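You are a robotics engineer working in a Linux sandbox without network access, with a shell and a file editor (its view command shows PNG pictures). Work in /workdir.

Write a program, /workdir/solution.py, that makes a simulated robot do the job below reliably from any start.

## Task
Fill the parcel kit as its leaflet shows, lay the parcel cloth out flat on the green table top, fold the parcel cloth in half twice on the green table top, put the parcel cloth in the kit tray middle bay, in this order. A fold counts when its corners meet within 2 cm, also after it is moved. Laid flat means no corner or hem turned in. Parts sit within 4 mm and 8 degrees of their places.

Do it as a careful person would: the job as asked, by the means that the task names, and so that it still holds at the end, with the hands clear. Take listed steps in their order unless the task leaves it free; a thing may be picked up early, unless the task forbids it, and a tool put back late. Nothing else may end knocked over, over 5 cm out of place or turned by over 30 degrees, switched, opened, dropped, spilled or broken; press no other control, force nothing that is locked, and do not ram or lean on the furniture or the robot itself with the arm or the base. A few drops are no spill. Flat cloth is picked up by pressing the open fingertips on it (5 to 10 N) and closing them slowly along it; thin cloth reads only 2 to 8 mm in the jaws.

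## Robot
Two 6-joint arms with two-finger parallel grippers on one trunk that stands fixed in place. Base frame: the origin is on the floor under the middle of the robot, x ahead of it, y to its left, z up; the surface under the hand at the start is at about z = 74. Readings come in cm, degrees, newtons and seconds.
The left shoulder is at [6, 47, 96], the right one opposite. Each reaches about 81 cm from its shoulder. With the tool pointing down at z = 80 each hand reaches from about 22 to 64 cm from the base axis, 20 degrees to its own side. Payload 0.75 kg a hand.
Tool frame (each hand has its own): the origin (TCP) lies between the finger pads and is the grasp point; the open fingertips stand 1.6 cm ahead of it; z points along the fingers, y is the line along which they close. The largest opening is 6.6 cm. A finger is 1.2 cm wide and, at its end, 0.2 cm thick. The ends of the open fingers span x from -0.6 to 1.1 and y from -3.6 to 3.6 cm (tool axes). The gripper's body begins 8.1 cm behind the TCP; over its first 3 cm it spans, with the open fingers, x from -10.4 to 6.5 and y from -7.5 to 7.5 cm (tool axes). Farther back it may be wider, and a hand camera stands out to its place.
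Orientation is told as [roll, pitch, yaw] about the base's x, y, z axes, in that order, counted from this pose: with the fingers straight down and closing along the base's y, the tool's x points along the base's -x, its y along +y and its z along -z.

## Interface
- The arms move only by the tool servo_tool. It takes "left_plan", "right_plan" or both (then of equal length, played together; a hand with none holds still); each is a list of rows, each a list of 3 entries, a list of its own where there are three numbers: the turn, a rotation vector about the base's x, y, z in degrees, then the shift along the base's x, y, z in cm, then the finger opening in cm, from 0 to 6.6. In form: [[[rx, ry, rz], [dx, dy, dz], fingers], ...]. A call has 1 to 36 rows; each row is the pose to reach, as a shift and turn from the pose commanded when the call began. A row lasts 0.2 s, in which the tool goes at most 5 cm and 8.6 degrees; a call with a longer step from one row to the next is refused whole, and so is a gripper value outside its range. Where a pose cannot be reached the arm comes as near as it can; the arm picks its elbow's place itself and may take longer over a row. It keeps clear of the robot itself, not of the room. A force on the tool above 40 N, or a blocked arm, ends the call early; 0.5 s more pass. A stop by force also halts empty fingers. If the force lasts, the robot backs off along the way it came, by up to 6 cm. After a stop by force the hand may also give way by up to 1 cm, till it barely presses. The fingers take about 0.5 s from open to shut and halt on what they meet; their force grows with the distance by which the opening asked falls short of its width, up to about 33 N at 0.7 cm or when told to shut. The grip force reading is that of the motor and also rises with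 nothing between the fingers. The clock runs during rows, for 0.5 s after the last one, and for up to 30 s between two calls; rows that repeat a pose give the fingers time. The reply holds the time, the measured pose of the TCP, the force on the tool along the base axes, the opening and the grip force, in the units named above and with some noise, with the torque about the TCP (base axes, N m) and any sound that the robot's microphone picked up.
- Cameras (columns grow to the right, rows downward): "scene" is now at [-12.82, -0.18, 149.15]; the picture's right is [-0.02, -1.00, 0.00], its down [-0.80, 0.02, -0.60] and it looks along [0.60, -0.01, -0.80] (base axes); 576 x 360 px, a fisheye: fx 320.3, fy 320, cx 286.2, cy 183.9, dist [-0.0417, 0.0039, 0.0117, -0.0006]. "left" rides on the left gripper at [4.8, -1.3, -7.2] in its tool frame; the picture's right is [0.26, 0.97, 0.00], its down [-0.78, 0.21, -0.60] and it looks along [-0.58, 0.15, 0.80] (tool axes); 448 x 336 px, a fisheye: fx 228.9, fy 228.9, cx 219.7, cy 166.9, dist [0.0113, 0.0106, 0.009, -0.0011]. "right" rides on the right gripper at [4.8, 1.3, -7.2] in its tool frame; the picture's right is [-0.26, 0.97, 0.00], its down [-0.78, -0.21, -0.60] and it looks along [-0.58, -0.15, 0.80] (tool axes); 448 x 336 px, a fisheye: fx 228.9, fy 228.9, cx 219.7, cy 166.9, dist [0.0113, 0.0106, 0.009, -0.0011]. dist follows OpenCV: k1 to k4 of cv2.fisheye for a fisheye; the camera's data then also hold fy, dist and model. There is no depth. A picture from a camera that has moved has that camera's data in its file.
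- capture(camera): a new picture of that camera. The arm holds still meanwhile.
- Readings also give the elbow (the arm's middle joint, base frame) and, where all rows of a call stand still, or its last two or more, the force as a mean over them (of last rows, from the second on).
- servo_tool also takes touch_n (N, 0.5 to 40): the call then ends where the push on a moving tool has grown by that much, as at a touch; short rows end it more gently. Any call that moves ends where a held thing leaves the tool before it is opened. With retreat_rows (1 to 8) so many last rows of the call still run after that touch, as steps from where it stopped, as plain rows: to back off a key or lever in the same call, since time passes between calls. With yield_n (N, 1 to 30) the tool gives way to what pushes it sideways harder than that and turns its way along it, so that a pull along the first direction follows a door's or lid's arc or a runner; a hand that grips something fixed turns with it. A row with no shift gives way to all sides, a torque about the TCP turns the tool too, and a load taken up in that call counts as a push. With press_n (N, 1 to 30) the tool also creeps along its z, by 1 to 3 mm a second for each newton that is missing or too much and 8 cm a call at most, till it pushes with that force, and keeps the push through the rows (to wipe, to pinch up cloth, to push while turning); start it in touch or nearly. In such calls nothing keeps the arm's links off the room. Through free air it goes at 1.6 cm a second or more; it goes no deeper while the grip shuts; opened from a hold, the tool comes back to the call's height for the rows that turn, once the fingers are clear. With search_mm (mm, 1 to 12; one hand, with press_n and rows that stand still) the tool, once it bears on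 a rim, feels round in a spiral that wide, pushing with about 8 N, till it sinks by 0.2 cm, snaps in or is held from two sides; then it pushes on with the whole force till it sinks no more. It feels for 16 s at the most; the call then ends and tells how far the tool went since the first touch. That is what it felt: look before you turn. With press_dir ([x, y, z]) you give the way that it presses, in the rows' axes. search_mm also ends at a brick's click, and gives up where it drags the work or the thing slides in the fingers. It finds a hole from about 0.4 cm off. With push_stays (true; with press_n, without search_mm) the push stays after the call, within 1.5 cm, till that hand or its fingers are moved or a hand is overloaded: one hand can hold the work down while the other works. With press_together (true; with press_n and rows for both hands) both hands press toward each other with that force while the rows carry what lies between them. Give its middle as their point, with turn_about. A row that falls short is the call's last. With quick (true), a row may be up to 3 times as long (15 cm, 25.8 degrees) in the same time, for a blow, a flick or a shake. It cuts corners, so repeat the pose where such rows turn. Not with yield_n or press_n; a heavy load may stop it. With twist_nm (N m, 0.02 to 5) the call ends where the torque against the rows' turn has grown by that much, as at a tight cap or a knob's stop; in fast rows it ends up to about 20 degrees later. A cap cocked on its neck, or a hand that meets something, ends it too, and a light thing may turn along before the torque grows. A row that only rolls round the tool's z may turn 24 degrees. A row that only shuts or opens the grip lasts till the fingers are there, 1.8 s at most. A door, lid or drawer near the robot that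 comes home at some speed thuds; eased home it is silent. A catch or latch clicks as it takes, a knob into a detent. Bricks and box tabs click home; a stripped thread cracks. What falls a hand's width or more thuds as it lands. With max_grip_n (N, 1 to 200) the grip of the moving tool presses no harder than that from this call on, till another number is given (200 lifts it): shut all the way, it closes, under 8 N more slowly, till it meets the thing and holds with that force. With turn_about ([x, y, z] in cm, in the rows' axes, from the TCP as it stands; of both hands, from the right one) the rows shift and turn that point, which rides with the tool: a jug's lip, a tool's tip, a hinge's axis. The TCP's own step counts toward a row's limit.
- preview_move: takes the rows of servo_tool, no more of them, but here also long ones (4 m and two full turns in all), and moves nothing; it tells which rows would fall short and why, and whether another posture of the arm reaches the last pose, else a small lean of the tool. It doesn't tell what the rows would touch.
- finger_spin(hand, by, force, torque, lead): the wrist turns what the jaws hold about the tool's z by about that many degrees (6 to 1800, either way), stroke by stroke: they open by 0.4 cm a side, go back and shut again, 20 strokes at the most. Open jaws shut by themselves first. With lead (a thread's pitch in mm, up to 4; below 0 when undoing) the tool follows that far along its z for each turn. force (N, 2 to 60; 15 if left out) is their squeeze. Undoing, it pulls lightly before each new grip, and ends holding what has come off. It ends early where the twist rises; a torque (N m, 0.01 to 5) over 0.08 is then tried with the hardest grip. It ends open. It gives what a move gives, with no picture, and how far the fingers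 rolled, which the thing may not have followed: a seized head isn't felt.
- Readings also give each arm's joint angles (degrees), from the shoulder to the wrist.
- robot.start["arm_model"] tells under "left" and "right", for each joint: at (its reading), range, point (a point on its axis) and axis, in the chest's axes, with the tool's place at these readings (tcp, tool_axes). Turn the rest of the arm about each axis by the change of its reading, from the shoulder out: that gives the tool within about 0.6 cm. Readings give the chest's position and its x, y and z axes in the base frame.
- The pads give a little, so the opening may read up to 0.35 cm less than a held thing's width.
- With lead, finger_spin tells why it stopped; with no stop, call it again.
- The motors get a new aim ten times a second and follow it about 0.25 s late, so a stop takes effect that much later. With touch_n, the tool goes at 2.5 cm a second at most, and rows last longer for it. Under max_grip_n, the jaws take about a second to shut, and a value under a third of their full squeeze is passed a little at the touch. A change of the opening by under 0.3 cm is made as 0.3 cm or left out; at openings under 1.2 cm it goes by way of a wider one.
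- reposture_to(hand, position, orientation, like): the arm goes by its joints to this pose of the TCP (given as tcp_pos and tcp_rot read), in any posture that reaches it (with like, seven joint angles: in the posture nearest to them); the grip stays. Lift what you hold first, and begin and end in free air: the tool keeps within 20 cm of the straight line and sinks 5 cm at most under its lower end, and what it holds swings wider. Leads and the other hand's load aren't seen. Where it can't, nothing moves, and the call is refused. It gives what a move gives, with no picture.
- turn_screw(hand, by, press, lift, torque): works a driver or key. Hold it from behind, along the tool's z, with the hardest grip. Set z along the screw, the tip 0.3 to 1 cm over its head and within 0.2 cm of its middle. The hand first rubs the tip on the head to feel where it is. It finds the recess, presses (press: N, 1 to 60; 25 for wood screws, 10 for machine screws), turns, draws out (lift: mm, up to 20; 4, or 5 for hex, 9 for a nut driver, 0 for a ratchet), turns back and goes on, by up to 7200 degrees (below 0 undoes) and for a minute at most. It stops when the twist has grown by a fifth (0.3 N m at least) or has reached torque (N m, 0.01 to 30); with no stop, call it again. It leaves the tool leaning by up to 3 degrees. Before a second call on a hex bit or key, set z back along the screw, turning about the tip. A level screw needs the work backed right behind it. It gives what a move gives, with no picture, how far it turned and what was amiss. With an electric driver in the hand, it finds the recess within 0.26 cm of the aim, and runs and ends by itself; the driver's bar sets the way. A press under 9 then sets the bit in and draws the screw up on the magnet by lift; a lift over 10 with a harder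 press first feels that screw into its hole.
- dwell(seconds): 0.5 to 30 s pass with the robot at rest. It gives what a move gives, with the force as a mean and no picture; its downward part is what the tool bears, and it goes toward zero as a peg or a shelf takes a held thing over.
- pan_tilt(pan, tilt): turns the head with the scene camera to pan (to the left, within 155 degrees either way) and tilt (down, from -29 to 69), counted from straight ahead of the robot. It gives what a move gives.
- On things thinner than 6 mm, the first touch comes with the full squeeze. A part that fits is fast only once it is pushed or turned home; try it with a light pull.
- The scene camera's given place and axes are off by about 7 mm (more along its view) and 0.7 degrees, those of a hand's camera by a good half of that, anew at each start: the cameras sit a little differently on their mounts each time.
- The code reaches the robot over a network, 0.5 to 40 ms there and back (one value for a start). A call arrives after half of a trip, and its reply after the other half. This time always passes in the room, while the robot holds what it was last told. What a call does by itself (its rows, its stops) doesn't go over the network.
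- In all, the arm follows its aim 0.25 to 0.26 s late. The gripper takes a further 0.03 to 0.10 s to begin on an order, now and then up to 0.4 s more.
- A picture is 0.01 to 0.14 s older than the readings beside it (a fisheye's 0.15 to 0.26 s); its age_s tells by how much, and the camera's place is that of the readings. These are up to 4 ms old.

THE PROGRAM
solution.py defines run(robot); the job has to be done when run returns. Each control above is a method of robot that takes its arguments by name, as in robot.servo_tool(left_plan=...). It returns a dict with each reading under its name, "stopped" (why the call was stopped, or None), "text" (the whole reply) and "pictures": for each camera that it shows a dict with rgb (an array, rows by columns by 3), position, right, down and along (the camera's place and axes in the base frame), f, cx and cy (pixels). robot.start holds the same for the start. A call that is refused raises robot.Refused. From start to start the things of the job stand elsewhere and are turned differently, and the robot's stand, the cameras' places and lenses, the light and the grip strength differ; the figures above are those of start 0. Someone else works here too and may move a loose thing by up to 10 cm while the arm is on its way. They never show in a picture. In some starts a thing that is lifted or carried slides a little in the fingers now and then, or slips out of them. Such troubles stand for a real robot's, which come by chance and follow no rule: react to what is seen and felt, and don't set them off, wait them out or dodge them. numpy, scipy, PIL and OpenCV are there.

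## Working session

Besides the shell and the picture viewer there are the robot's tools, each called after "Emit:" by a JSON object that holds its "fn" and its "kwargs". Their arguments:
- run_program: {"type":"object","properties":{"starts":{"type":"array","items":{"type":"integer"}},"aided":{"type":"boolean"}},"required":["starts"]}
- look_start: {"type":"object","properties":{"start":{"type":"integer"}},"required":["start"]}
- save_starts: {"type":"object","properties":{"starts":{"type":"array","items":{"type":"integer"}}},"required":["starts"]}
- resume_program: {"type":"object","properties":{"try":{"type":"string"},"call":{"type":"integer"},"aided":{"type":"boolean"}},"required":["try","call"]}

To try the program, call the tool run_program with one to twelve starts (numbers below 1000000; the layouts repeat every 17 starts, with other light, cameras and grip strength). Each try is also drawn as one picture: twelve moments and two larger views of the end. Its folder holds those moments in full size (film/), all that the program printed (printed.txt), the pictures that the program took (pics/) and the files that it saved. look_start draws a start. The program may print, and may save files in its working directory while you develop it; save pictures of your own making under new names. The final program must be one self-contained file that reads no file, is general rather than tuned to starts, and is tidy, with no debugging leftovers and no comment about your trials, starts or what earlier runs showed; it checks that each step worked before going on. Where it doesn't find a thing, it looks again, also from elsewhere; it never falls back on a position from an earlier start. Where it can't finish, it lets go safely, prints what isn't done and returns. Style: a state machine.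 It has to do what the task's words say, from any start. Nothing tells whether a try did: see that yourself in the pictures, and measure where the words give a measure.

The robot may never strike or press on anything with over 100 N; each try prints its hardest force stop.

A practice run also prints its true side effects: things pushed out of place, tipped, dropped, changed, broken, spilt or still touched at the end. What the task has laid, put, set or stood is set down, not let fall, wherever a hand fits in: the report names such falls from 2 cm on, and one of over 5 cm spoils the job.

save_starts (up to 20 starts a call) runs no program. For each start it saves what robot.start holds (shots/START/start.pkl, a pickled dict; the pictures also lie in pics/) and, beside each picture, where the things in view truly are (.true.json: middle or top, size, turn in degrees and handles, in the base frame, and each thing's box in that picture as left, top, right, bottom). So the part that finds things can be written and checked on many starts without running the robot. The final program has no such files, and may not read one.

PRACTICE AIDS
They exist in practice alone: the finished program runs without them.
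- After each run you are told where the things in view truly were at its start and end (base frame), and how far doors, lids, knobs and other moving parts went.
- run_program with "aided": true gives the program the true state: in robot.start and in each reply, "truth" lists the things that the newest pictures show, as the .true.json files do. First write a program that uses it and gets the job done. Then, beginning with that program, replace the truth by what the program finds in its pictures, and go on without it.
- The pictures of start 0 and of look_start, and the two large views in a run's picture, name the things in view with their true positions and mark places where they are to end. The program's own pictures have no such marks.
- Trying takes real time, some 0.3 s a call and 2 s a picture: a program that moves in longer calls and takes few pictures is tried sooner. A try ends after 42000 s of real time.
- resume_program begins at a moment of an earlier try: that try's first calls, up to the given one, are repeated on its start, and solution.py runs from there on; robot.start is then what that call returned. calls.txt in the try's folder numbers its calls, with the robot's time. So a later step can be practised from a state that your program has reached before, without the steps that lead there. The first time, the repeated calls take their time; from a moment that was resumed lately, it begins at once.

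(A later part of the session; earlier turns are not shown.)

```bash
cd /workdir; cat dev/dbg.py; cat dev/e11.py; cat dev/e10.py
```

```text
import numpy as np, pickle, cv2, time, os
from PIL import Image
np.set_printoptions(suppress=True,linewidth=220,precision=2)
QUIET=[False]; ECHO=[False]; STATE={'t':0,'n':0}
def fmt(a):
    if isinstance(a,np.ndarray) and a.shape==(4,4):
        return 'P(%.2f %.2f %.2f|x %.1f|z %.3f %.3f %.3f)'%(*a[:3,3],np.degrees(np.arctan2(a[1,0],a[0,0])),*a[:3,2])
    if isinstance(a,(float,np.floating)): return '%.2f'%a
    if isinstance(a,(list,tuple)): return '('+' '.join(fmt(x) for x in a)+')'
    return str(a)
def log(*a):
    s='[%d %.0f] '%(STATE['n'],STATE['t'])+' '.join(fmt(x) for x in a)
    if ECHO[0]: print(s)
    elif not QUIET[0]:
        with open('log.txt','a') as f: f.write(s+'\n')
def keep(name,obj):
    if ECHO[0] or QUIET[0]: return
    os.makedirs('keep',exist_ok=True)
    pickle.dump(obj,open('keep/%s.pkl'%name,'wb'))
def overlay(view,items=(),z=1):
    im=view.rgb.copy(); im[view.hidden>0]=im[view.hidden>0]//2+np.uint8([0,0,50])
    im=cv2.resize(im,None,fx=z,fy=z,interpolation=cv2.INTER_CUBIC)
    for k,it in enumerate(items):
        P=it[0].edges(it[1],view.eye)[0] if isinstance(it,tuple) else np.reshape(it,(-1,3))
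        for u in (view.pixel(P)+.5)*z-.5: cv2.circle(im,(int(round(u[0])),int(round(u[1]))),1 if isinstance(it,tuple) else 2,[(0,255,255),(255,255,0),(255,0,255)][k%3],-1)
    return im
def snap(name,view,items=()):
    if ECHO[0] or QUIET[0]: return
    os.makedirs('dbg',exist_ok=True)
    im=view if isinstance(view,np.ndarray) else overlay(view,items,2)
    Image.fromarray(im).save('dbg/%04d_%s.jpg'%(STATE['n'],name.replace(' ','_')),quality=90)
def truth(thing):
    """the true entry nearest to a thing's supposed middle, as text"""
    try:
        T=thing.T;m=thing.middle if hasattr(thing.shape,'length') else T[:3,3]-T[:3,2]*thing.shape.half[2]
        t=min((t for t in STATE['truth'] if t['name']==thing.shape.name),key=lambda t:np.linalg.norm(t['centre']-m))
        return 'mine-true %s true %s yaw %s tilt %s'%((m-t['centre']).round(2),t['centre'],t.get('yaw'),t.get('tilt'))
    except Exception as e: return ''
def _shared(G): return {k:v for k,v in G.items() if k in ('TRAY','BLACK','PINK','REEL','BOTTLE','CANDLE','WAX','SEAL','LEAFLET')}
def checkpoint(job,state,G):
    if ECHO[0] or QUIET[0]: return
    ids={id(v):k for k,v in _shared(G).items()};ids[id(job.rig.robot)]='robot'
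    class P(pickle.Pickler):
        def persistent_id(s,o):
            if isinstance(o,type) and G.get(o.__name__) is o: return 'class '+o.__name__
            return ids.get(id(o))
        def reducer_override(s,o):
            if type(o).__name__=='View': return (object.__new__,(type(o),),dict(o.__dict__,maps=None))
            return NotImplemented
    os.makedirs('keep',exist_ok=True)
    P(open('keep/ck%04d.pkl'%STATE['n'],'wb'),2).dump((job,state,dict(STATE)))
def restore(path,robot,G):
    class U(pickle.Unpickler):
        def persistent_load(s,k): return robot if k=='robot' else G[k[6:]] if k.startswith('class ') else G[k]
    job,state,st=U(open(path,'rb')).load();STATE.update(st)
    import glob; fs=glob.glob(os.path.dirname(path)+'/view*.pkl')
    if fs: BIAS[0]=pickle.load(open(sorted(fs)[-1],'rb'))['bias']
    return job,state
def resumed(robot,G):
    """(job,state) if this run is a resume; dev/resume.json maps 'time' of the moment to a checkpoint"""
    import glob,json
    if robot.start.get('time',0)<1: return None
    best=None
    for d in open('/workdir/dev/resume.txt').read().split():
        for l in open(f'/workdir/runs/{d}/log.txt'):
            if ' CHECKPOINT ' in l:
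                w=l.split();k=w.index('CHECKPOINT');miss=abs(float(w[k+2])-robot.start['left_tcp_pos'][0])+abs(float(w[k+3])-robot.start['right_tcp_pos'][1])+abs(float(w[k+4])-robot.start['time'])/20
                if best is None or miss<=best[0]: best=(miss,f'/workdir/runs/{d}/keep/ck%04d.pkl'%int(w[k+1]))
    job,state=restore(best[1],robot,G);log('resumed',best)
    return job,state
def mark(job,state,G):
    log('STATE',state,'CHECKPOINT',STATE['n'],job.rig.left.fk(job.rig.left.q)[0,3],job.rig.right.fk(job.rig.right.q)[1,3],float(STATE['t']))
    checkpoint(job,state,G)
# ---- cloth
V={}; BIAS=[np.eye(4)]
def tc():
    return next((t for t in STATE.get('truth') or [] if t['name']=='parcel cloth'),None)
def own():
    t=tc(); return None if not t or 'own_corners' not in t else np.array(t['own_corners'])@BIAS[0][:3,:3].T+BIAS[0][:3,3]
def view(c,v,name='v'):
    if ECHO[0] or QUIET[0]: return
    name+='-'+(v.arm.name if v.arm else 'scene'); snap(name,v.rgb)
    if V.get('keep'): keep('view%04d_%s'%(STATE['n'],name),dict(rgb=v.rgb,lens=v.lens,frame=v.frame,hidden=v.hidden,reference=v.reference,arm=v.arm and v.arm.name,truth=STATE.get('truth') or [],tcps=[b.tcp for b in c.rig.arms],bias=BIAS[0],tray=c.rig.things[0].T,leaflet=c.rig.things[3].T))
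def status(name):
    C=own()
    if C is not None:
        D=np.linalg.norm(C[:,None]-C,axis=-1)
        log('TRUE',name,C.round(2).tolist(),'open',tc()['lies_open'],'top',tc()['top_z'],'d01 %.1f d32 %.1f d03 %.1f d12 %.1f max %.1f'%(D[0,1],D[3,2],D[0,3],D[1,2],D.max()))
def shots(c,name):
    if not V.get('shots'): return
    for a in [a for a in c.rig.arms if a.tcp[0,3]>18 and abs(a.tcp[1,3])<56][:2]+[None]*(name!='pinched'): view(c,c.rig.picture(a),name)
    status(name); log('widths',[a.width for a in c.rig.arms],[a.tcp[:3,3] for a in c.rig.arms])
def crease(c,across):
    C=own()
    if C is None: return ''
    out=[]
    for a,b in (c.rig.arms,c.rig.arms[::-1]):
        p,q=[x.tcp[:3,:3]@(.25,0,1.6)+x.tcp[:3,3] for x in (a,b)]; d=(C-p)@across; near=np.linalg.norm(C-p,axis=1)<np.linalg.norm(C-q,axis=1)
        out.append(d[near].round(2).tolist())
    return 'true offsets %s'%out
def outline(c,vs):
    status('look')
    if ECHO[0] or QUIET[0]: return
    o=c.outline; m=o.middle; H=27; st=H/195; g=np.arange(H,-H,-st)[:390]; P=np.stack(np.meshgrid(g+m[0],g+m[1],[74.15],indexing='ij'),-1)[:,:,0]; acc=0;w=0
    for v in vs:
        k=v.sees(P)*(1/np.linalg.norm(P-v.eye,axis=-1))**8; u=v.pixel(P).astype(np.float32); acc=acc+k[...,None]*cv2.remap(v.rgb,u[...,0],u[...,1],cv2.INTER_LINEAR); w=w+k
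    im=np.ascontiguousarray(np.uint8(acc/(w[...,None]+1e-40))); U=lambda p:(int(round((m[1]+H-p[1])/st)),int(round((m[0]+H-p[0])/st)))
    for p,s in zip(o.rim,o.sure): cv2.circle(im,U(p),0,(0,0,255) if s else (255,0,255))
    for k,p in enumerate(own() if own() is not None else []): cv2.circle(im,U(p),2,(255,0,0),-1); cv2.putText(im,str(k),U(p-(2,0,0)),0,.4,(255,0,0),1)
    for k in o.corners()[:6]:
        a=np.radians(k.inward); cv2.line(im,U(k.point),U(k.point+2.3*np.array([np.cos(a),np.sin(a),0])),(0,255,255),1); cv2.putText(im,'%d'%(100*k.score),U(k.point+(1,0,0)),0,.45,(255,255,0),1)
    cv2.putText(im,'%.0f %.0f'%tuple(m[:2]),(300,385),0,.45,(255,255,255),1); snap('top',im)
def behind(corner,folds,share):
    """the true verdict, where there is one"""
    C=own()
    if C is None or not V.get('true behind'): return share
    near=C[np.argsort(np.linalg.norm(C[:,:2]-corner[:2],axis=1))[:2*folds]]
    low=near[:,2].min()<75.6; log('true behind',low,near[:,2]); return float(low)
def quick(c,name,arm=None,corner=None):
    "perhaps one hand picture, and the true tips"
    if not V.get('quick'): return
    if arm: view(c,c.rig.picture(arm),name)
    C=own(); nm=np.linalg.norm
    if C is None: return
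    D=nm(C[:,None]-C,axis=-1); H=nm(C[:,None,:2]-C[:,:2],axis=-1); P=np.array([.25,0,1.6])
    near=[(a.name[0],k,t.round(1).tolist()) for a in c.rig.arms for k in range(4) for t in [a.tcp[:3,:3].T@(C[k]-a.tcp[:3,3])-P] if nm(t)<8 and a.width<3]
    log('XP',name,'spread %.1f (3d %.1f)'%(H.max(),D.max()),'rel',(C-np.r_[C[:,:2].mean(0),74]).round(1).tolist(),'mean',C.mean(0)[:2],*(['corner',corner[:2]] if corner is not None else []),*(['tool',near,[a.width for a in c.rig.arms]] if near else []))
    return H.max()
def scene(c,name):
    if V.get('quick'): view(c,c.rig.picture(),name); quick(c,name)
def trace(rig,name):
    C=own() if V.get('trace') and name=='servo_tool' and not (ECHO[0] or QUIET[0]) else None
    if C is not None:
        import json
        with open('trace.txt','a') as f: f.write(json.dumps([STATE['n'],C.round(2).tolist(),[(a.tcp[:3,:3]@(.25,0,1.6)+a.tcp[:3,3]).round(2).tolist()+[a.width] for a in rig.arms],tc()['lies_open']])+'\n')
# ---- dev: quick clear, draw-out, fold and slide-and-tow experiments
import os, time, traceback, json
def bias(job):
    A, B = [], []
    for t in job.finder.parts:
        c = [np.array(u['centre']) for u in dbg.STATE.get('truth') or [] if u['name'] == t.shape.name]
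        if t.T is not None and c:
            c = min(c, key=lambda p: norm(p - t.middle))
            if norm(c - t.middle) < 2.5: A.append(c[:2]); B.append(t.middle[:2])
    if len(A) > 3:
        A, B = np.array(A), np.array(B); a, b = A - A.mean(0), B - B.mean(0)
        ang = np.degrees(np.arctan2((a[:, 0] * b[:, 1] - a[:, 1] * b[:, 0]).sum(), (a * b).sum()))
        R = turn(2, ang); dbg.BIAS[0] = pose(np.r_[B.mean(0), 0] - R @ np.r_[A.mean(0), 0], R); log('BIAS', len(A), ang, B.mean(0) - A.mean(0))
def clear(job):
    rig, f, kit = job.rig, job.finder, job.kit; L, R = rig.arms
    todo = [t for t in [f.black, f.pink] + f.parts if t.T is not None and t.middle[0] < 64 and abs(t.middle[1] - 8) < (44 if isinstance(t.shape, Block) else 36)]
    dump = {L: pose((25, 84, 92), tool(60)), R: pose((25, -92, 92), tool(-60))}
    for _ in range(14):
        jobs = {}
        for arm in (L, R):
            for t in sorted(todo, key=lambda t: norm(t.middle - arm.shoulder)):
                w = kit.picks(arm, t) if all(t is not o for o, _ in jobs.values()) else None
                if w and all(apart(arm.balls(w[0][1], OPEN), o.balls(T, OPEN)) > 6 for o, (_, T) in jobs.items()): jobs[arm] = (t, w[0][1]); break
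        if not jobs: break
        try:
            for a, (t, T) in jobs.items(): a.grip = wide(t.shape); todo.remove(t)
            rig.go_all({a: backed(T, 6) for a, (t, T) in jobs.items()})
            rig.glide({a: [T] for a, (t, T) in jobs.items()}, 2.5); rig.fingers({a: 0 for a in jobs})
            log('clear', [(t.shape.name, a.width) for a, (t, T) in jobs.items()])
            for a, (t, T) in jobs.items(): t.T = None
            rig.glide({a: [shifted(T, 17 * Z)] for a, (t, T) in jobs.items()}, 4)
            rig.go_all({a: dump[a] for a in jobs}); rig.fingers({a: OPEN for a in jobs})
        except Retry as e:
            log('RETRY', e); rig.fingers({a: OPEN for a in rig.arms}); [rig.rise(a) for a in rig.arms]
    for slot in kit.slots: slot.thing = True
    return 'inspect'

def ticket():
    "a number that no other start of this run has drawn"
    d = '/workdir/dev/tickets/' + os.path.basename(os.getcwd())[:3]; os.makedirs(d, exist_ok=True)
    for k in range(99):
        try: os.close(os.open(f'{d}/{k}', os.O_CREAT | os.O_EXCL)); return k
        except FileExistsError: pass

def true_flat():
    C, t = dbg.own(), dbg.tc()
    if C is None: return None
    d = lambda i, j: norm(C[i] - C[j])
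    return min(d(0, 3), d(1, 2)) > 39.3 and min(d(0, 1), d(2, 3)) > 27.4 and t['lies_open'] > 0.93
def inspect(job):
    c = job.cloth
    if not hasattr(c, 'ticket'):
        k = c.ticket = ticket(); c.kind = 'AB'[k % 2]
        c.V = {'opening': (5.5, 4.6)[k // 2 % 2], 'span': (33, 35.5)[k // 4 % 2], 'trace': 1} | ({'fold y': (5, 3), 'hold': -5} if c.kind == 'B' else {})
        log('XP VARIANT', c.kind, c.V)
    dbg.V.update(c.V)
    if c.kind == 'B': dbg.V['fold y'] = max(5, c.wall + 24) + np.array([0, -1.5])
    n = c.inspect()
    if c.folds == 0:
        flat = true_flat(); log('XP verdict', n, 'true flat', flat)
        rough = not c.outline.fault(c.SIZES[0], 2.2, 3.5, False)
        if n == 'fold' and flat is False and c.rounds < 4: n = 'spread'
        if n == 'spread' and (flat or rough and c.rounds >= 4): n = 'fold'
    return n
def fold_over(job):
    return job.cloth.fold_again() if job.cloth.kind == 'B' else job.cloth.fold_over()
def survey(job):
    job.survey(); bias(job); return 'clear'
CAP = 85
def run(robot):
    global T0
    if (again := dbg.resumed(robot, globals())): job, state = again
    else: job, state = Job(robot), 'wake'
    T0 = time.time(); dbg.V.update({'quick': 1, 'keep': 1, 'go on': 1})
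    def wrap_state(name, f):
        def g(job):
            if time.time() - T0 > 60 * CAP and name not in ('finish', 'check', 'stow') or name == 'spread' and time.time() - T0 > 60 * (CAP - 25):
                log('TIME UP'); dbg.status('end'); return 'done'
            try:
                n = f(job); log('did', name, 'min', (time.time() - T0) / 60)
                return n
            except Retry:
                if name == 'check': log('XP failed', traceback.format_exc()[-200:]); return 'finish'
                raise
            except Exception as e:
                log('EXCEPTION', traceback.format_exc()); raise Retry('EXCEPTION ' + repr(e)[:80])
        return g
    Job.STATES = {k: wrap_state(k, f) for k, f in (Job.STATES | {'clear': clear, 'survey': survey, 'inspect': inspect, 'fold over': fold_over}).items()}
    Job.PATIENCE = {'kit': 14, 'cloth': 30}; job.run(state); log('REAL MIN', (time.time() - T0) / 60, 'cpu', time.process_time())
# ---- dev: quick clear, truth-aimed fold-2 and stow experiments
import os, time, traceback, json
def bias(job):
    A, B = [], []
    for t in job.finder.parts:
        c = [np.array(u['centre']) for u in dbg.STATE.get('truth') or [] if u['name'] == t.shape.name]
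        if t.T is not None and c:
            c = min(c, key=lambda p: norm(p - t.middle))
            if norm(c - t.middle) < 2.5: A.append(c[:2]); B.append(t.middle[:2])
    if len(A) > 3:
        A, B = np.array(A), np.array(B); a, b = A - A.mean(0), B - B.mean(0)
        ang = np.degrees(np.arctan2((a[:, 0] * b[:, 1] - a[:, 1] * b[:, 0]).sum(), (a * b).sum()))
        R = turn(2, ang); dbg.BIAS[0] = pose(np.r_[B.mean(0), 0] - R @ np.r_[A.mean(0), 0], R); log('BIAS', len(A), ang, B.mean(0) - A.mean(0))
def clear(job):
    rig, f, kit = job.rig, job.finder, job.kit; L, R = rig.arms
    todo = [t for t in [f.black, f.pink] + f.parts if t.T is not None and t.middle[0] < 64 and abs(t.middle[1] - 8) < (44 if isinstance(t.shape, Block) else 36)]
    dump = {L: pose((25, 84, 92), tool(60)), R: pose((25, -92, 92), tool(-60))}
    for _ in range(14):
        jobs = {}
        for arm in (L, R):
            for t in sorted(todo, key=lambda t: norm(t.middle - arm.shoulder)):
                w = kit.picks(arm, t) if all(t is not o for o, _ in jobs.values()) else None
                if w and all(apart(arm.balls(w[0][1], OPEN), o.balls(T, OPEN)) > 6 for o, (_, T) in jobs.items()): jobs[arm] = (t, w[0][1]); break
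        if not jobs: break
        try:
            for a, (t, T) in jobs.items(): a.grip = wide(t.shape); todo.remove(t)
            rig.go_all({a: backed(T, 6) for a, (t, T) in jobs.items()})
            rig.glide({a: [T] for a, (t, T) in jobs.items()}, 2.5); rig.fingers({a: 0 for a in jobs})
            log('clear', [(t.shape.name, a.width) for a, (t, T) in jobs.items()])
            for a, (t, T) in jobs.items(): t.T = None
            rig.glide({a: [shifted(T, 17 * Z)] for a, (t, T) in jobs.items()}, 4)
            rig.go_all({a: dump[a] for a in jobs}); rig.fingers({a: OPEN for a in jobs})
        except Retry as e:
            log('RETRY', e); rig.fingers({a: OPEN for a in rig.arms}); [rig.rise(a) for a in rig.arms]
    for slot in kit.slots: slot.thing = True
    return 'inspect'

def ticket():
    "a number that no other start of this run has drawn"
    d = '/workdir/dev/tickets/' + os.path.basename(os.getcwd())[:3]; os.makedirs(d, exist_ok=True)
    for k in range(99):
        try: os.close(os.open(f'{d}/{k}', os.O_CREAT | os.O_EXCL)); return k
        except FileExistsError: pass
def variant(name):
    for k in ('grab', 'dress', 'let go'): dbg.V.pop(k, None)
    log('XP VARIANT', name)
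    if name == 'vee':
        dbg.V['grab'] = lambda ear: Ear(ear.tip, ear.along, ear.across, 45, (1.45, 1.45)).pinch(OPEN, 1)
        def dress(grab, way): grab.stops[-1] += 0.5 * Z
        def go(c, grab, way, tip):
            arm = c.rig.right; c.hands.loosen([arm], 2.2, 0.8 * Z, -3.5 * arm.tcp[:3, 2]); dbg.quick(c, 's-opened', arm)
            c.pat(arm, grab.stops[-1] - 0.8 * Z, heading(way) + 90); dbg.quick(c, 's-patted', arm); return 'check'
        dbg.V.update({'dress': dress, 'let go': go})
    if name == 'abut':
        dbg.V['grab'] = lambda ear: Ear(ear.tip, ear.along, ear.across, 42, (-0.1, -0.1)).pinch(4.4, 3)
        def dress(grab, way):
            grab.stops[-1] += 0.7 * Z; grab.leans = 25 * np.cross(Z, -way) * np.r_[np.zeros(7), 0.2, 0.5, 0.8, 1, 1, 1][:, None]
        def go(c, grab, way, tip):
            arm = c.rig.right; c.hands.loosen([arm], 2.4, 0.4 * Z - 0.5 * way, -3.5 * arm.tcp[:3, 2]); dbg.quick(c, 's-opened', arm)
            G = {arm: Grab(tip - 1.0 * Z + 3.6 * way, heading(way), OPEN, 3.3 * way, heel=-5)}; plan = c.hands.plan(G)[1]
            if plan: c.hands.wipe(G, plan[0]); dbg.quick(c, 's-wiped', arm)
            return 'check'
        dbg.V.update({'dress': dress, 'let go': go})
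KINDS = ('across', 'vee', 'abut')
def stow(job):
    c = job.cloth
    if not hasattr(c, 'ticket'): c.ticket, c.trials = ticket(), 0
    spread = dbg.quick(c, 'packet') or 0; variant(KINDS[(c.ticket + c.trials) % 3]); c.trials += 1
    if c.trials > 2 or spread > 3.0 or time.time() - T0 > 60 * (CAP - 12): return c.stow()
    place = on_table((36, -2 + max(0, c.wall + 22)), 0.2); c.berths = lambda along: [(place, wrap(-90 - heading(along)))]
    try: n = c.stow()
    finally: del c.berths
    if n == 'check': c.expect(place, 16 * X, 22 * Y)
    return 'inspect'
def give_up(job):
    if not job.kit.slot or not job.calibrated: return job.give_up()
    job.give_up(); log('KIT SKIPPED')
    for t in job.finder.parts + [job.finder.black, job.finder.pink]:
        if t.placed: t.middle_kept = True
    return 'clear'
CAP = 125
def run(robot):
    global T0
    if (again := dbg.resumed(robot, globals())): job, state = again
    else: job, state = Job(robot), 'wake'
    T0 = time.time(); dbg.V.update({'quick': 1, 'keep': 1, 'go on': 1, 'true behind': 1})
    def wrap_state(name, f):
        def g(job):
            if time.time() - T0 > 60 * CAP and name not in ('finish', 'check', 'stow') or name == 'spread' and time.time() - T0 > 60 * (CAP - 25):
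                log('TIME UP'); dbg.status('end'); return 'done'
            try:
                n = f(job); log('did', name, 'min', (time.time() - T0) / 60)
                if name == 'survey': bias(job)
                return n
            except Retry:
                if name == 'check': log('XP failed', traceback.format_exc()[-200:]); return 'finish'
                raise
            except Exception as e:
                log('EXCEPTION', traceback.format_exc()); raise Retry('EXCEPTION ' + repr(e)[:80])
        return g
    Job.STATES = {k: wrap_state(k, f) for k, f in (Job.STATES | {'clear': clear, 'stow': stow, 'give up': give_up}).items()}
    Job.PATIENCE = {'kit': 14, 'cloth': 30}; job.run(state); log('REAL MIN', (time.time() - T0) / 60, 'cpu', time.process_time())
## 29 Dec 01:45: 016 fold: hem between hands rolled back, leading finger in a loop dragged cloth. Building own offline cloth sim (dev/jit.py, dev/sim.py) to screen strategies.
## 29 Dec 03:00 model: one layer crease-lift best (0.4-0.8); two layers crease-lift long order 3.4-8.5, short order 2.8-7 (1.1-2.4 with bias); flipped infeasible. Plan: kit robust, spread robust, fold 1 crease-lift, fold 2 variants on real runs.
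## 29 Dec 03:15 ideas: undo on a stack slips at the wrong interface (only top layer flattens); undo on bare floor should work. Candidates: (a) edge grip by flex-and-flip (inner finger pins, outer abuts and rises), (b) tip-aiming with right chirality, ridge left, (c) crease-lift with bias. Run 017 = primitive study.
## 29 Dec 03:35 launching run 017 (dev/e8.py, starts 63-74)
## run 017 done: spreading failed in 8/12 (5 rounds); 68,69,71,72 folded
## 29 Dec 04:45 analysis of 017: stretch stopped early (absolute lag test); pair bonuses outweighed cleanliness -> diagonal traps; fetch ruins open cloth; narrow spans 'cannot carry'; tail tucks (trailing path slack at touchdown -> front-load drag).
Flipped abut fold 2: top layer's ear stands 2-3 cm and falls OUTWARD on release (aim short by ~3.5), bottom layer loops (loses 1-2 + 1.26). Lift the end where the BOTTOM layer protrudes (right end, tips near, usual face). Never print TEXT log lines.
## 29 Dec 04:50: sequential experiments from 017_start71 ck 241 (dev/e9.py, variants popped from dev/queue.json): flipped fold 2 (short aim, wipe), crease-lift fold 2 (1/2 hands), stow by abut pinch on the closed edge with heel at touchdown.
018: flip w=4.6 (extra 1.0) + wipe -> 1.4 cm. stow end (w5.5) -> 6 cm
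019: fold again 1.6 (3d 2.0); stow abut along diagonal w4.8: lower layers loop, 2.0 (3d 3.1); wipe in bay drags packet. Next: pinch ACROSS the diagonal
020: fold 1.6 (3d 1.7) w/ wipe 5.0; stow ACROSS diagonal (d3.8, w6.4): 3 layers stay within 1.3, bottom layer slipped out of the jaws while hanging.
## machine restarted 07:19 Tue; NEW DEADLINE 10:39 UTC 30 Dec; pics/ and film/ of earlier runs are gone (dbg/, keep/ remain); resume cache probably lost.
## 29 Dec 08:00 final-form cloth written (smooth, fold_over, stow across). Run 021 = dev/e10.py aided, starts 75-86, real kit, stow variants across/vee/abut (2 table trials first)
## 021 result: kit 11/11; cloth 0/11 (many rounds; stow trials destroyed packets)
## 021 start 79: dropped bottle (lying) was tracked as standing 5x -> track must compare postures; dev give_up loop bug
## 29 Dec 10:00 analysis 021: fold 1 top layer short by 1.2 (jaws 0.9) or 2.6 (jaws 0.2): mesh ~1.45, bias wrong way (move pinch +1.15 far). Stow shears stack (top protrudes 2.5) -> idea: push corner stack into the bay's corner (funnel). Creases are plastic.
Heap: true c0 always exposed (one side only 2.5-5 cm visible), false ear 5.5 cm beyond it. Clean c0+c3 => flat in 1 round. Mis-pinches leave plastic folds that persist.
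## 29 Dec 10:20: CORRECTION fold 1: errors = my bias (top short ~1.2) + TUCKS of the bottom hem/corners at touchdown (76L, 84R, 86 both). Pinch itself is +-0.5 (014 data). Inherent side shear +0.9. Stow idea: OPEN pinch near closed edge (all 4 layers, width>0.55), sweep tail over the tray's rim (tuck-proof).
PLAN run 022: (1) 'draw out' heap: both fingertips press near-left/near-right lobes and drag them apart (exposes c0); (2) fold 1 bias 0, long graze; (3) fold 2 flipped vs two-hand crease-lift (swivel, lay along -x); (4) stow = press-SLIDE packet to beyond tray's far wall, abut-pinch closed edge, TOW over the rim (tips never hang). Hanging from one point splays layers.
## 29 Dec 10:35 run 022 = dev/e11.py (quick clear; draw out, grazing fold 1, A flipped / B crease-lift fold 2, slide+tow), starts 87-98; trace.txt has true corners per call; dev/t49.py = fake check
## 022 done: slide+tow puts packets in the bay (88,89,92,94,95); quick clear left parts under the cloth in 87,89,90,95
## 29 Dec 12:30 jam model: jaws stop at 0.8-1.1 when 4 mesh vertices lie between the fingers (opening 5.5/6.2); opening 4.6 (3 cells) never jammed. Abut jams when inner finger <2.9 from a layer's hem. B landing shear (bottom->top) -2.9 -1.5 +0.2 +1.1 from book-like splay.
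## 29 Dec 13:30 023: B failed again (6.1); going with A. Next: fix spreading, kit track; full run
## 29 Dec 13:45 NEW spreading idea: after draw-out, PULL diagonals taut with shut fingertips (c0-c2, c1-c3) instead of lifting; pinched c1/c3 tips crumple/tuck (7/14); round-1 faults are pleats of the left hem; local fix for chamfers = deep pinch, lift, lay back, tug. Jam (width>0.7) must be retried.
```

```bash
cd /workdir; sed -n 262,310p src/h_cloth.py; echo -------; diff src_022/g_cloth.py src/g_cloth.py; echo ------; grep -n "def fold" -A32 src_022/h_cloth.py | sed -n 1,40p; grep -n "def lift_crease" -A22 src_022/h_cloth.py
```

```text
            hands.carry(plan)
            hands.release(rig.arms)
        self.tail, self.pinched = sense * X, end + np.outer((0.5, -0.5), span * Y)
        self.spans.append(span)
        self.expect(middle, X * depth, Y * max(span + 6, 34))

    def smooth(self):
        """Wipes out the corners that were pinched, and any other that is not sharp."""
        hands, quad = self.hands, self.outline.quad()
        sharp = [corner.point for corner in self.outline.corners() if corner.score > 0.3]
        self.smoothed, self.expected = True, self.outline.rim[::10]
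        for row in np.split(np.argsort(quad[:, 0]), 2):
            ears = {}
            for arm, k in zip(self.rig.arms, row[np.argsort(-quad[row, 1])]):
                if (all(norm(point - quad[k]) > 1.2 for point in sharp)
                        or self.tail is not None and norm(self.pinched - quad[k]).min() < 9):
                    sides = unit(quad[k - 3] - quad[k]), unit(quad[k - 1] - quad[k])
                    options = [Ear(quad[k], *sides, angle, (0, 0)).pinch(OPEN, -3) for angle in (45, 30, 60)]
                    costs = [hands.ease(arm, grab) + 1.5 * bool(number) for number, grab in enumerate(options)]
                    log('smooth', arm.name, quad[k][:2], costs)  # DBG
                    if np.isfinite(min(costs)):
                        ears[arm] = options[np.argmin(costs)]
            plan = ears and hands.plan(ears)[1]
            if plan:
                hands.hover(plan[0], dict.fromkeys(ears, 0.9))
                hands.wipe(ears, plan[0])
        return "inspect"

    def fetch(self):
        """Brings the cloth within reach of both hands, or shakes it up, by taking it with one."""
        hands, options = self.hands, []
        middle, shake = self.outline.middle, self.rounds % 8 == 0
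        for corner, arm in itertools.product(self.outline.corners()[:7], self.rig.arms):
            grab = self.corner_grab(corner)
            lead = unit(on_table((36, 3)) - middle)
            end = on_table((36, 3), 1) + 9 * lead
            grab.stops = [grab.point + 6 * Z, *([on_table((33, 3 - 8 * arm.sign), 44)] * shake), end + 6 * Z, end]
            grab.spins = np.zeros(len(grab.stops))
            options.append((hands.ease(arm, grab) / 3 - 3 * unit(corner.point - middle) @ lead - corner.score, arm, grab))
        for _, arm, grab in sorted(options, key=lambda entry: entry[0])[:6]:
            plan = hands.plan({arm: grab})[1]
            if plan:
                log('fetch', arm.name, grab.point, grab.stops[-1])  # DBG
                self.approach({arm: grab}, plan[0])
                hands.take({arm: grab}, plan[0], {arm: 0.12})
                self.finder.cloth.T = self.tail = None
                hands.carry(plan[1:], 2.5)
                hands.release([arm])
                return "inspect"
-------
19,22c19,22
< def grazing(tips, onward, length, run):
<     """Stops that sweep hanging cloth over the table, from so far before the place for its tips, and then lay it down."""
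<     ahead = np.r_[-run, 2.5 - run, np.array([0.11, 0.47, 0.77, 0.93, 1]) * (length + 0.5)]
<     heights = np.r_[length + 5.2, length + 2.8, np.array([0.84, 0.6, 0.3, 0.1, 0]) * length + 0.7]
---
> def grazing(tips, onward, length, run, drag):
>     """Stops that sweep hanging cloth over the table, from so far before the place for its tips, lay it down and drag it taut."""
>     ahead = np.r_[-run, 2.5 - run, np.array([0.11, 0.47, 0.77, 0.93, 1]) * (length + 0.5), length + np.linspace(0.5, drag + 0.6, 4)[1:]]
>     heights = np.r_[length + 4.2, length + 1.8, np.array([0.84, 0.6, 0.3, 0.1, 0, 0, 0, 0]) * length + 0.9]
------
369:    def fold(self):
370-        """Pinches the cloth at both ends of the crease, lifts it so that it hangs double, and lays it down trailing."""
371-        quad, opening = self.outline.quad(), dbg.V.get('opening', 5.5)
372-        middles = (quad + np.roll(quad, -1, 0)) / 2
373-        ends = max((middles[::2], middles[1::2]), key=lambda ends: norm(ends[0] - ends[1]))
374-        hang = (SHORT - opening) / 2
375-        for x, y in itertools.product((0, 1.5, -1.5), dbg.V.get('fold y', (13.5, 11.5))):
376-            tips = on_table((max(29.5, self.finder.front + 6.5) + x, y))
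377-            grabs = self.crease_grabs(ends[np.argsort(-ends[:, 1])], opening, grazing(tips, X, hang, tips[0] - 20.5), hang + 5.5)
378-            cost, plan = self.hands.plan(grabs)
379-            log('fold way', ends[:, :2].round(1).tolist(), tips[:2], cost)  # DBG
380-            if plan:
381-                break
382-        else:
383-            print("the hands do not reach the crease")
384-            return "spread"
385-        self.lift_crease(grabs, plan, 0.12, X)
386-        self.expect(tips + SHORT / 4 * X, SHORT / 2 * X, LONG * Y)
387-        self.folds = 1
388-        return "inspect"
389-
390:    def fold_again(self):
391-        """Lifts the strip by its middle in the same way, and lays it down with its closed edge towards the robot."""
392-        quad = self.outline.quad()
393-        ends = np.array([row.mean(0) for row in np.split(quad[np.argsort(-quad[:, 0])], 2)]) - dbg.V.get('bias', 0.3) * Y
394-        hang = (LONG - 6.2) / 2
395-        for x, y in itertools.product((50, 47, 44), (-3, -7, 1)):
396-            tips = on_table((x, y))
397-            if y < self.wall + 12 or self.finder.leaflet.distance(tips + mesh((0, 8), (-8, 0, 8), [2])).min() < 0.5:
398-                continue
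399-            grabs = self.crease_grabs(ends, 6.2, grazing(tips, -X, hang, 8), hang + 5.5)
400-            cost, plan = self.hands.plan(grabs)
401-            log('fold again way', ends[:, :2].round(1).tolist(), tips[:2], cost, plan and list(plan[0].values()))  # DBG
402-            if plan:
403-                break
404-        else:
405-            return self.fold_over()
406-        self.lift_crease(grabs, plan, 0.28, -X)
407-        dbg.quick(self, 'folded')  # DBG
408-        self.expect(tips - LONG / 4 * X, LONG / 2 * X, SHORT / 2 * Y)
354:    def lift_crease(self, grabs, plan, least, onward):
355-        """Pinches the crease, lays the cloth down double along the plan, and lets go."""
356-        hands = self.hands
357-        self.approach(grabs, plan[0])
358-        dbg.status('before fold')  # DBG
359-        hands.take(grabs, plan[0], dict.fromkeys(grabs, least))
360-        self.finder.cloth.T = self.tail = None
361-        hands.carry(plan[1:4], 2.0)
362-        self.rig.call("dwell", seconds=0.5)
363-        dbg.scene(self, 'hanging')  # DBG
364-        hands.carry(plan[4:6], 1.5)
365-        dbg.scene(self, 'grazed')  # DBG
366-        hands.carry(plan[6:], 1.5)
367-        hands.loosen(grabs, 3.0, 0.1 * Z, 2.5 * (onward + Z))
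368-
369-    def fold(self):
370-        """Pinches the cloth at both ends of the crease, lifts it so that it hangs double, and lays it down trailing."""
371-        quad, opening = self.outline.quad(), dbg.V.get('opening', 5.5)
372-        middles = (quad + np.roll(quad, -1, 0)) / 2
373-        ends = max((middles[::2], middles[1::2]), key=lambda ends: norm(ends[0] - ends[1]))
374-        hang = (SHORT - opening) / 2
375-        for x, y in itertools.product((0, 1.5, -1.5), dbg.V.get('fold y', (13.5, 11.5))):
376-            tips = on_table((max(29.5, self.finder.front + 6.5) + x, y))
```

```bash
cd /workdir; cat src/d_rig.py
```

```text
# ---------------------------------------------------------------- the robot in its room

class Thing:
    """Something on the table or in a hand; T is None while its place is not known."""

    def __init__(self, shape, T=None):
        self.shape, self.T, self.placed = shape, T, False
        self.handled = 0

    def distance(self, points):
        return self.shape.distance(apply(inv(self.T), points))

    @property
    def middle(self):
        return apply(self.T, self.shape.length / 2 * Z) if isinstance(self.shape, Part) else pos(self.T)

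    @property
    def top(self):
        return TABLE + (27 if self.shape is LEAFLET else 10)

    @property
    def standing(self):
        return self.T[2, 2] > 0.9


class Rig:
    """Moves the arms clear of what is known to stand about, and takes pictures."""

    def __init__(self, robot):
        self.robot = robot
        self.arms = self.left, self.right = [Arm(name, robot.start) for name in ("left", "right")]
        self.things = []
        self.calibration = self.reference = None

    def other(self, arm):
        return self.left if arm is self.right else self.right

    def call(self, name, **arguments):
        try:
            reply = getattr(self.robot, name)(**arguments)
        except self.robot.Refused as refusal:
            raise Retry(f"{name} was refused: {refusal}")
        dbg.STATE['n'] += 1; dbg.STATE['t'] = reply.get('time', dbg.STATE['t']); dbg.STATE['truth'] = reply.get('truth') or dbg.STATE.get('truth')  # DBG
        if reply.get('stopped'): log('stopped', reply['stopped'][:110])  # DBG
        if "left_tcp_pos" in reply:
            for arm in self.arms:
                arm.read(reply)
                if reply.get("stopped"):
                    arm.resync()
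        dbg.trace(self, name)  # DBG
        return reply

    # ------------------------------------------------------------ moving

    def follow(self, paths, free=True, openings=None, cloth=None, **options):
        """Plays joint paths together, the fingers going evenly to any openings; free: nothing is to be touched.

        With cloth ("held" or "pressed") the move goes on after a finger has lost touch with it.
        """
        count = max(len(path) for path in paths.values()) + 1
        grips = {arm: np.full(count, arm.grip) for arm in paths}
        for arm, opening in (openings or {}).items():
            arm.grip = opening
            grips[arm] = np.interp(np.arange(count), (-1, count - 2), (arm.width, opening)).clip(0, OPEN)
        paths = {arm: np.vstack([path] + [path[-1]] * (count - len(path))) for arm, path in paths.items()}
        plans = {arm: arm.commands(path) for arm, path in paths.items()}
        starts, done, shortfalls = {arm: arm.joints for arm in paths}, 0, 0
        while done < count:
            rows = {arm: self.rows(arm, poses[done:done + 36], grips[arm][done:]) for arm, poses in plans.items()}
            length = min(len(r) for r in rows.values())
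            reply = self.call("servo_tool", **{arm.name + "_plan": r[:length] for arm, r in rows.items()}, **options)
            slip = cloth and re.search(r"row (\d+).*left the tool", reply["stopped"] or "")
            if slip:
                for arm in paths if cloth == "pressed" else ():
                    arm.command = arm.fk(arm.q)
                done += max(1, min(int(slip[1]), length - 1))
                continue
            if reply["stopped"]:
                return reply["stopped"]
            for arm, r in rows.items():
                spin, shift, _ = r[length - 1]
                arm.command = pose(pos(arm.command) + shift, rot(spin) @ arm.command[:3, :3])
            if any(norm(pos(arm.command) - pos(arm.fk(arm.q))) > 5 for arm in paths):
                for arm in paths:
                    arm.resync()
                shortfalls += 1
                log('short', done, length, count, [arm.tcp for arm in paths])  # DBG
                if not cloth or shortfalls > 8:
                    return "the arm fell short"
                gaps = sum(norm(pos(poses[done:done + length]) - pos(arm.command)) for arm, poses in plans.items())
                length = min(gaps.argmin() + 2, count - done - 1)
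            done += length
        for arm, path in paths.items():
            if free:
                arm.learn(path[-1] - (path[-4] if count > 3 else starts[arm]))
        return None

    @staticmethod
    def rows(arm, poses, grips):
        """Servo rows to as many of these poses as one call can take."""
        rows, last = [], np.zeros(6)
        for T, grip in zip(poses, grips):
            row = np.r_[rotvec(T[:3, :3] @ arm.command[:3, :3].T), pos(T) - pos(arm.command)]
            excess = max(norm(row[:3] - last[:3]) / 8.4, norm(row[3:] - last[3:]) / 4.9)
            if excess > 1 and rows:
                break
            last = row / max(excess, 1)
            rows.append([last[:3].tolist(), last[3:].tolist(), float(grip)])
        return rows

    def must(self, paths, **options):
        stopped = self.follow(paths, **options)
        if stopped:
            raise Retry(f"a move was stopped: {stopped}")

    def slide(self, arm, *poses, step=3.0, **options):
        """Moves the tool straight through these poses."""
        self.must({arm: self.way(arm, poses, step)}, **options)

    @staticmethod
    def way(arm, poses, step):
        path = np.vstack([arm.line(A, B, step) for A, B in zip([arm.tcp, *poses], poses)])
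        if np.abs(np.diff(np.vstack([arm.joints, path]), axis=0)).max() > 40:
            raise Retry(f"the {arm.name} arm cannot go that way")
        return path

    def glide(self, stops, step=2.0, force=0, **options):
        """Moves the tools in step with each other, each straight through its list of poses, pressing down with any force."""
        stops = {arm: [arm.tcp, *poses] for arm, poses in stops.items()}
        legs = {arm: [(A, pos(B) - pos(A), rotvec(B[:3, :3] @ A[:3, :3].T)) for A, B in zip(poses, poses[1:])]
                for arm, poses in stops.items()}
        rows = np.max([[max(norm(shift) / step, norm(spin) / 6, 1e-3) for _, shift, spin in own]
                       for own in legs.values()], 0)
        ends = np.r_[0, np.cumsum(rows)]
        moments = np.interp(eased(ends[-1]) * ends[-1], ends, np.arange(len(ends)))
        paths = {}
        for arm, own in legs.items():
            index = np.minimum(moments.astype(int), len(own) - 1)
            poses = [pose(pos(own[k][0]) + s * own[k][1], rot(s * own[k][2]) @ own[k][0][:3, :3])
                     for k, s in zip(index, moments - index)]
            paths[arm] = arm.ik(np.array(poses))[0]
            if np.abs(np.diff(np.vstack([arm.joints, paths[arm]]), axis=0)).max() > 40:
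                raise Retry(f"the {arm.name} arm cannot go that way")
            if force:
                paths[arm] = np.array([arm.pressing(q, force) for q in paths[arm]])
        self.must(paths, **options)

    def settle(self, arm, T, point=(0, 0, 0), within=0.06):
        """Corrects the last bit, until this point of the tool is over its place at T."""
        for _ in range(4):
            miss = apply(arm.tcp, point) - apply(T, point)
            log('settle', miss) if VERBOSE else 0  # DBG
            if norm(miss * (1, 1, 0.3)) < within:
                return
            self.must({arm: arm.ik(T)[0][None]})

    def fingers(self, openings, force=200, step=OPEN):
        """Opens or shuts the fingers by so many cm a row; tells whether nothing stopped them."""
        for attempt in range(3):
            count = int(np.ceil(max(abs(opening - arm.width) for arm, opening in openings.items()) / step))
            plans = {}
            for arm, opening in openings.items():
                arm.grip = float(np.clip(opening, 0, OPEN))
                widths = np.r_[np.linspace(min(arm.width, OPEN), arm.grip, count + 1)[1:], arm.grip].clip(0)
                plans[arm.name + "_plan"] = [[[0, 0, 0], [0, 0, 0], width] for width in widths.tolist()]
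            if not self.call("servo_tool", max_grip_n=force, **plans)["stopped"]:
                return attempt == 0
        raise Retry("the fingers keep being stopped")

    # ------------------------------------------------------------ keeping clear

    def clearance(self, arm, poses, opening=None, ignore=(), alone=False, loaded=False):
        """For each tool pose, the arm's least distance from the things, the stand and the other arm."""
        centres, radii = arm.balls(poses, max(arm.width, arm.grip) if opening is None else opening)
        allowance = 2.0 * (radii == 0)
        if loaded and arm.load:
            skin = arm.load.shape.skin
            centres = np.concatenate([centres, apply(poses @ arm.held, skin)], -2)
            radii, allowance = (np.r_[values, np.zeros(len(skin))] for values in (radii, allowance))
        above = (centres[..., 2] - radii - TABLE + allowance).min(-1)
        gaps = box_distance(centres - np.mean(STAND, 0), (STAND[1] - STAND[0]) / 2)
        carried = [a.load for a in self.arms]
        for thing in self.things:
            if thing.T is not None and thing not in ignore and thing not in carried:
                near = centres[..., 2] - radii < thing.top + 4
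                gaps[near] = np.minimum(gaps[near], thing.distance(centres[near]))
        least = np.minimum((gaps - radii).min(-1), above)
        other = self.other(arm)
        if not alone and norm(pos(other.tcp) - pos(other.park)) > 8:
            least = np.minimum(least, apart((centres, radii), other.balls(other.tcp, other.width)))
        return least

    def effort(self, arm, poses, starts, opening, ignore):
        """What it costs to bring the tool from starts to poses; infinite where it cannot."""
        (q, margin), (q_start, margin_start) = arm.ik(poses), arm.ik(starts)
        margin = np.minimum(margin, margin_start)
        able = (margin > 1) & (np.abs(q - q_start).max(-1) < 60)
        gaps = np.full(len(poses), np.inf)
        for share in (0,) if starts is poses else (0, 0.25, 1):
            if able.any():
                ways = shifted(poses[able], share * (pos(starts) - pos(poses))[able])
                gaps[able] = np.minimum(gaps[able], self.clearance(arm, ways, opening, ignore, alone=True))
                able &= gaps > 0.05
        return np.where(able, 1.2 * np.maximum(0, 1.8 - gaps) ** 2 + np.maximum(0, 1 - margin / 10)
                        + np.abs(q[:, 5] - arm.joints[5]) / 250, np.inf)

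    def route(self, arm, goal, ignore=()):
        """A joint path to the goal that keeps clear of everything."""
        here, end = arm.tcp, arm.ik(goal)[0]
        ends = self.clearance(arm, np.array([here, goal]), ignore=ignore, loaded=True)

        def raised(T, height):
            inward = np.arange(0, 13, 2)[:, None] * unit((arm.shoulder - pos(T)) * (1, 1, 0))
            poses = shifted(T, (max(0, height - T[2, 3]) * Z + inward) * (height > T[2, 3]))
            return poses[(arm.ik(poses)[1] > -1).argmax()]

        def ways():
            yield arm.sweep(arm.joints, end)
            middles = [None] + [arm.ik(pose(arm.shoulder + turn(2, yaw) @ (out, 0, up), tool(yaw)))[0]
                                for out, up in ((28, 8), (22, 14)) for yaw in
                                heading(pos(np.array([here, goal])) - arm.shoulder)]
            for middle, height in itertools.product(middles, (89, 94, 99, 104, 110)):
                A, B = raised(here, height), raised(goal, height)
                stops, margins = arm.ik(np.array([A, B]))
                if margins.min() > -2:
                    stops = stops if middle is None else [stops[0], middle, stops[1]]
                    yield np.vstack([arm.line(here, A)] * int(A[2, 3] > here[2, 3])
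                                    + [arm.sweep(a, b) for a, b in zip(stops, stops[1:])]
                                    + [arm.line(B, goal)] * int(B[2, 3] > goal[2, 3]))

        best = (-np.inf, None)
        for path in ways():
            fine = np.vstack([path, (path + np.vstack([arm.joints, path[:-1]])) / 2])
            poses = arm.fk(fine)
            wanted = np.minimum(3.0, np.min([gap + 0.12 * norm(pos(poses) - pos(T))
                                             for gap, T in zip(ends, (here, goal))], 0))
            spare = (self.clearance(arm, poses, ignore=ignore, loaded=True) - wanted).min()
            if spare > -0.3:
                return path
            best = max(best, (spare, path), key=lambda entry: entry[0])
        log('route: tight', best[0], ends, here, goal)  # DBG
        if best[0] < -1.5:
            raise Retry(f"no free way for the {arm.name} arm")
        return best[1]

    def go(self, arm, goal, ignore=()):
        self.must({arm: self.route(arm, goal, ignore)})

    def go_all(self, goals):
        """Moves the arms to their goals, together where their ways keep apart."""
        if len(goals) == 2:
            try:
                paths = {arm: self.route(arm, goal) for arm, goal in goals.items()}
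            except Retry:
                paths = None
            if paths:
                rows = np.arange(max(map(len, paths.values())))
                balls = [arm.balls(arm.fk(path[np.minimum(rows, len(path) - 1)]), OPEN) for arm, path in paths.items()]
                if apart(*balls).min() > 3:
                    return self.must(paths)
        for arm in sorted(goals, key=lambda a: -self.clearance(a, goals[a][None])[0]):
            self.go(arm, goals[arm])

    def rise(self, arm):
        """Lifts the tool out from among the things."""
        T = arm.tcp
        if T[2, 3] < 88:
            way = unit(Z - T[:3, 2]) * (90 - T[2, 3])
            self.follow({arm: self.way(arm, [shifted(T, way)], 2.0)})

    def park(self, *arms):
        self.go_all({arm: arm.park for arm in arms if norm(pos(arm.tcp) - pos(arm.park)) > 3})

    # ------------------------------------------------------------ looking

    def picture(self, arm=None):
        """A view from this arm's camera, or from the head."""
        name = arm.name if arm else "scene"
        picture = self.call("capture", camera=name)["pictures"][name]
        if arm:
            view = View(picture, arm.tcp @ arm.mount, self.reference)
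            view.arm, view.q = arm, arm.q
            view.hide_fingers(arm.tcp, arm.width)
            if arm.width > OPEN - 0.2:
                arm.sight = copy.copy(view)
                view.hidden = view.hidden.copy()
        else:
            self.calibration = self.calibration or Calibration(self.arms, camera_pose(picture))
            view = View(picture, self.calibration.scene, self.reference)
            self.reference = view.reference
        for seen in self.arms:
            if seen is not arm:
                centres, radii = seen.balls(seen.tcp, seen.width)
                view.hide_balls(centres, np.maximum(radii, 0.5))
        return view

    def viewpoint(self, arm, target, distance, yaws=range(-165, 181, 15), pitches=(15, 0, 30, -15, -30, -45),
                  rolls=(0,), points=None):
        """A tool pose from which the camera has the target, and most of the points, in the free part of its picture."""
        angles = mesh(yaws, pitches, rolls)
        R = tool(*angles.T)
        poses = pose(target - R @ (distance * unit(np.array([-0.25, 0, 1])) + pos(arm.mount)), R)
        q, margin = arm.ik(poses)
        cost = (np.abs(q - arm.joints).max(1) / 90 + np.abs(angles[:, 1] - pitches[0]) / 30
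                + 100 * (margin < 3) + 100 * (self.clearance(arm, poses, loaded=True) < 3))
        for k in np.flatnonzero(cost < 100) if points is not None else ():
            arm.sight.frame = poses[k] @ arm.mount
            cost[k] += 20 * (1 - arm.sight.sees(points).mean())
        return poses[cost.argmin()] if cost.min() < 100 else None


def apart(one, two):
    """The least gap between two sets of balls."""
    (a, ra), (b, rb) = one, two
    square = (a * a).sum(-1)[..., None] + (b * b).sum(-1)[..., None, :] - 2 * a @ np.swapaxes(b, -1, -2)
    return (np.sqrt(np.maximum(square, 0)) - ra[:, None] - rb).min((-1, -2))
```

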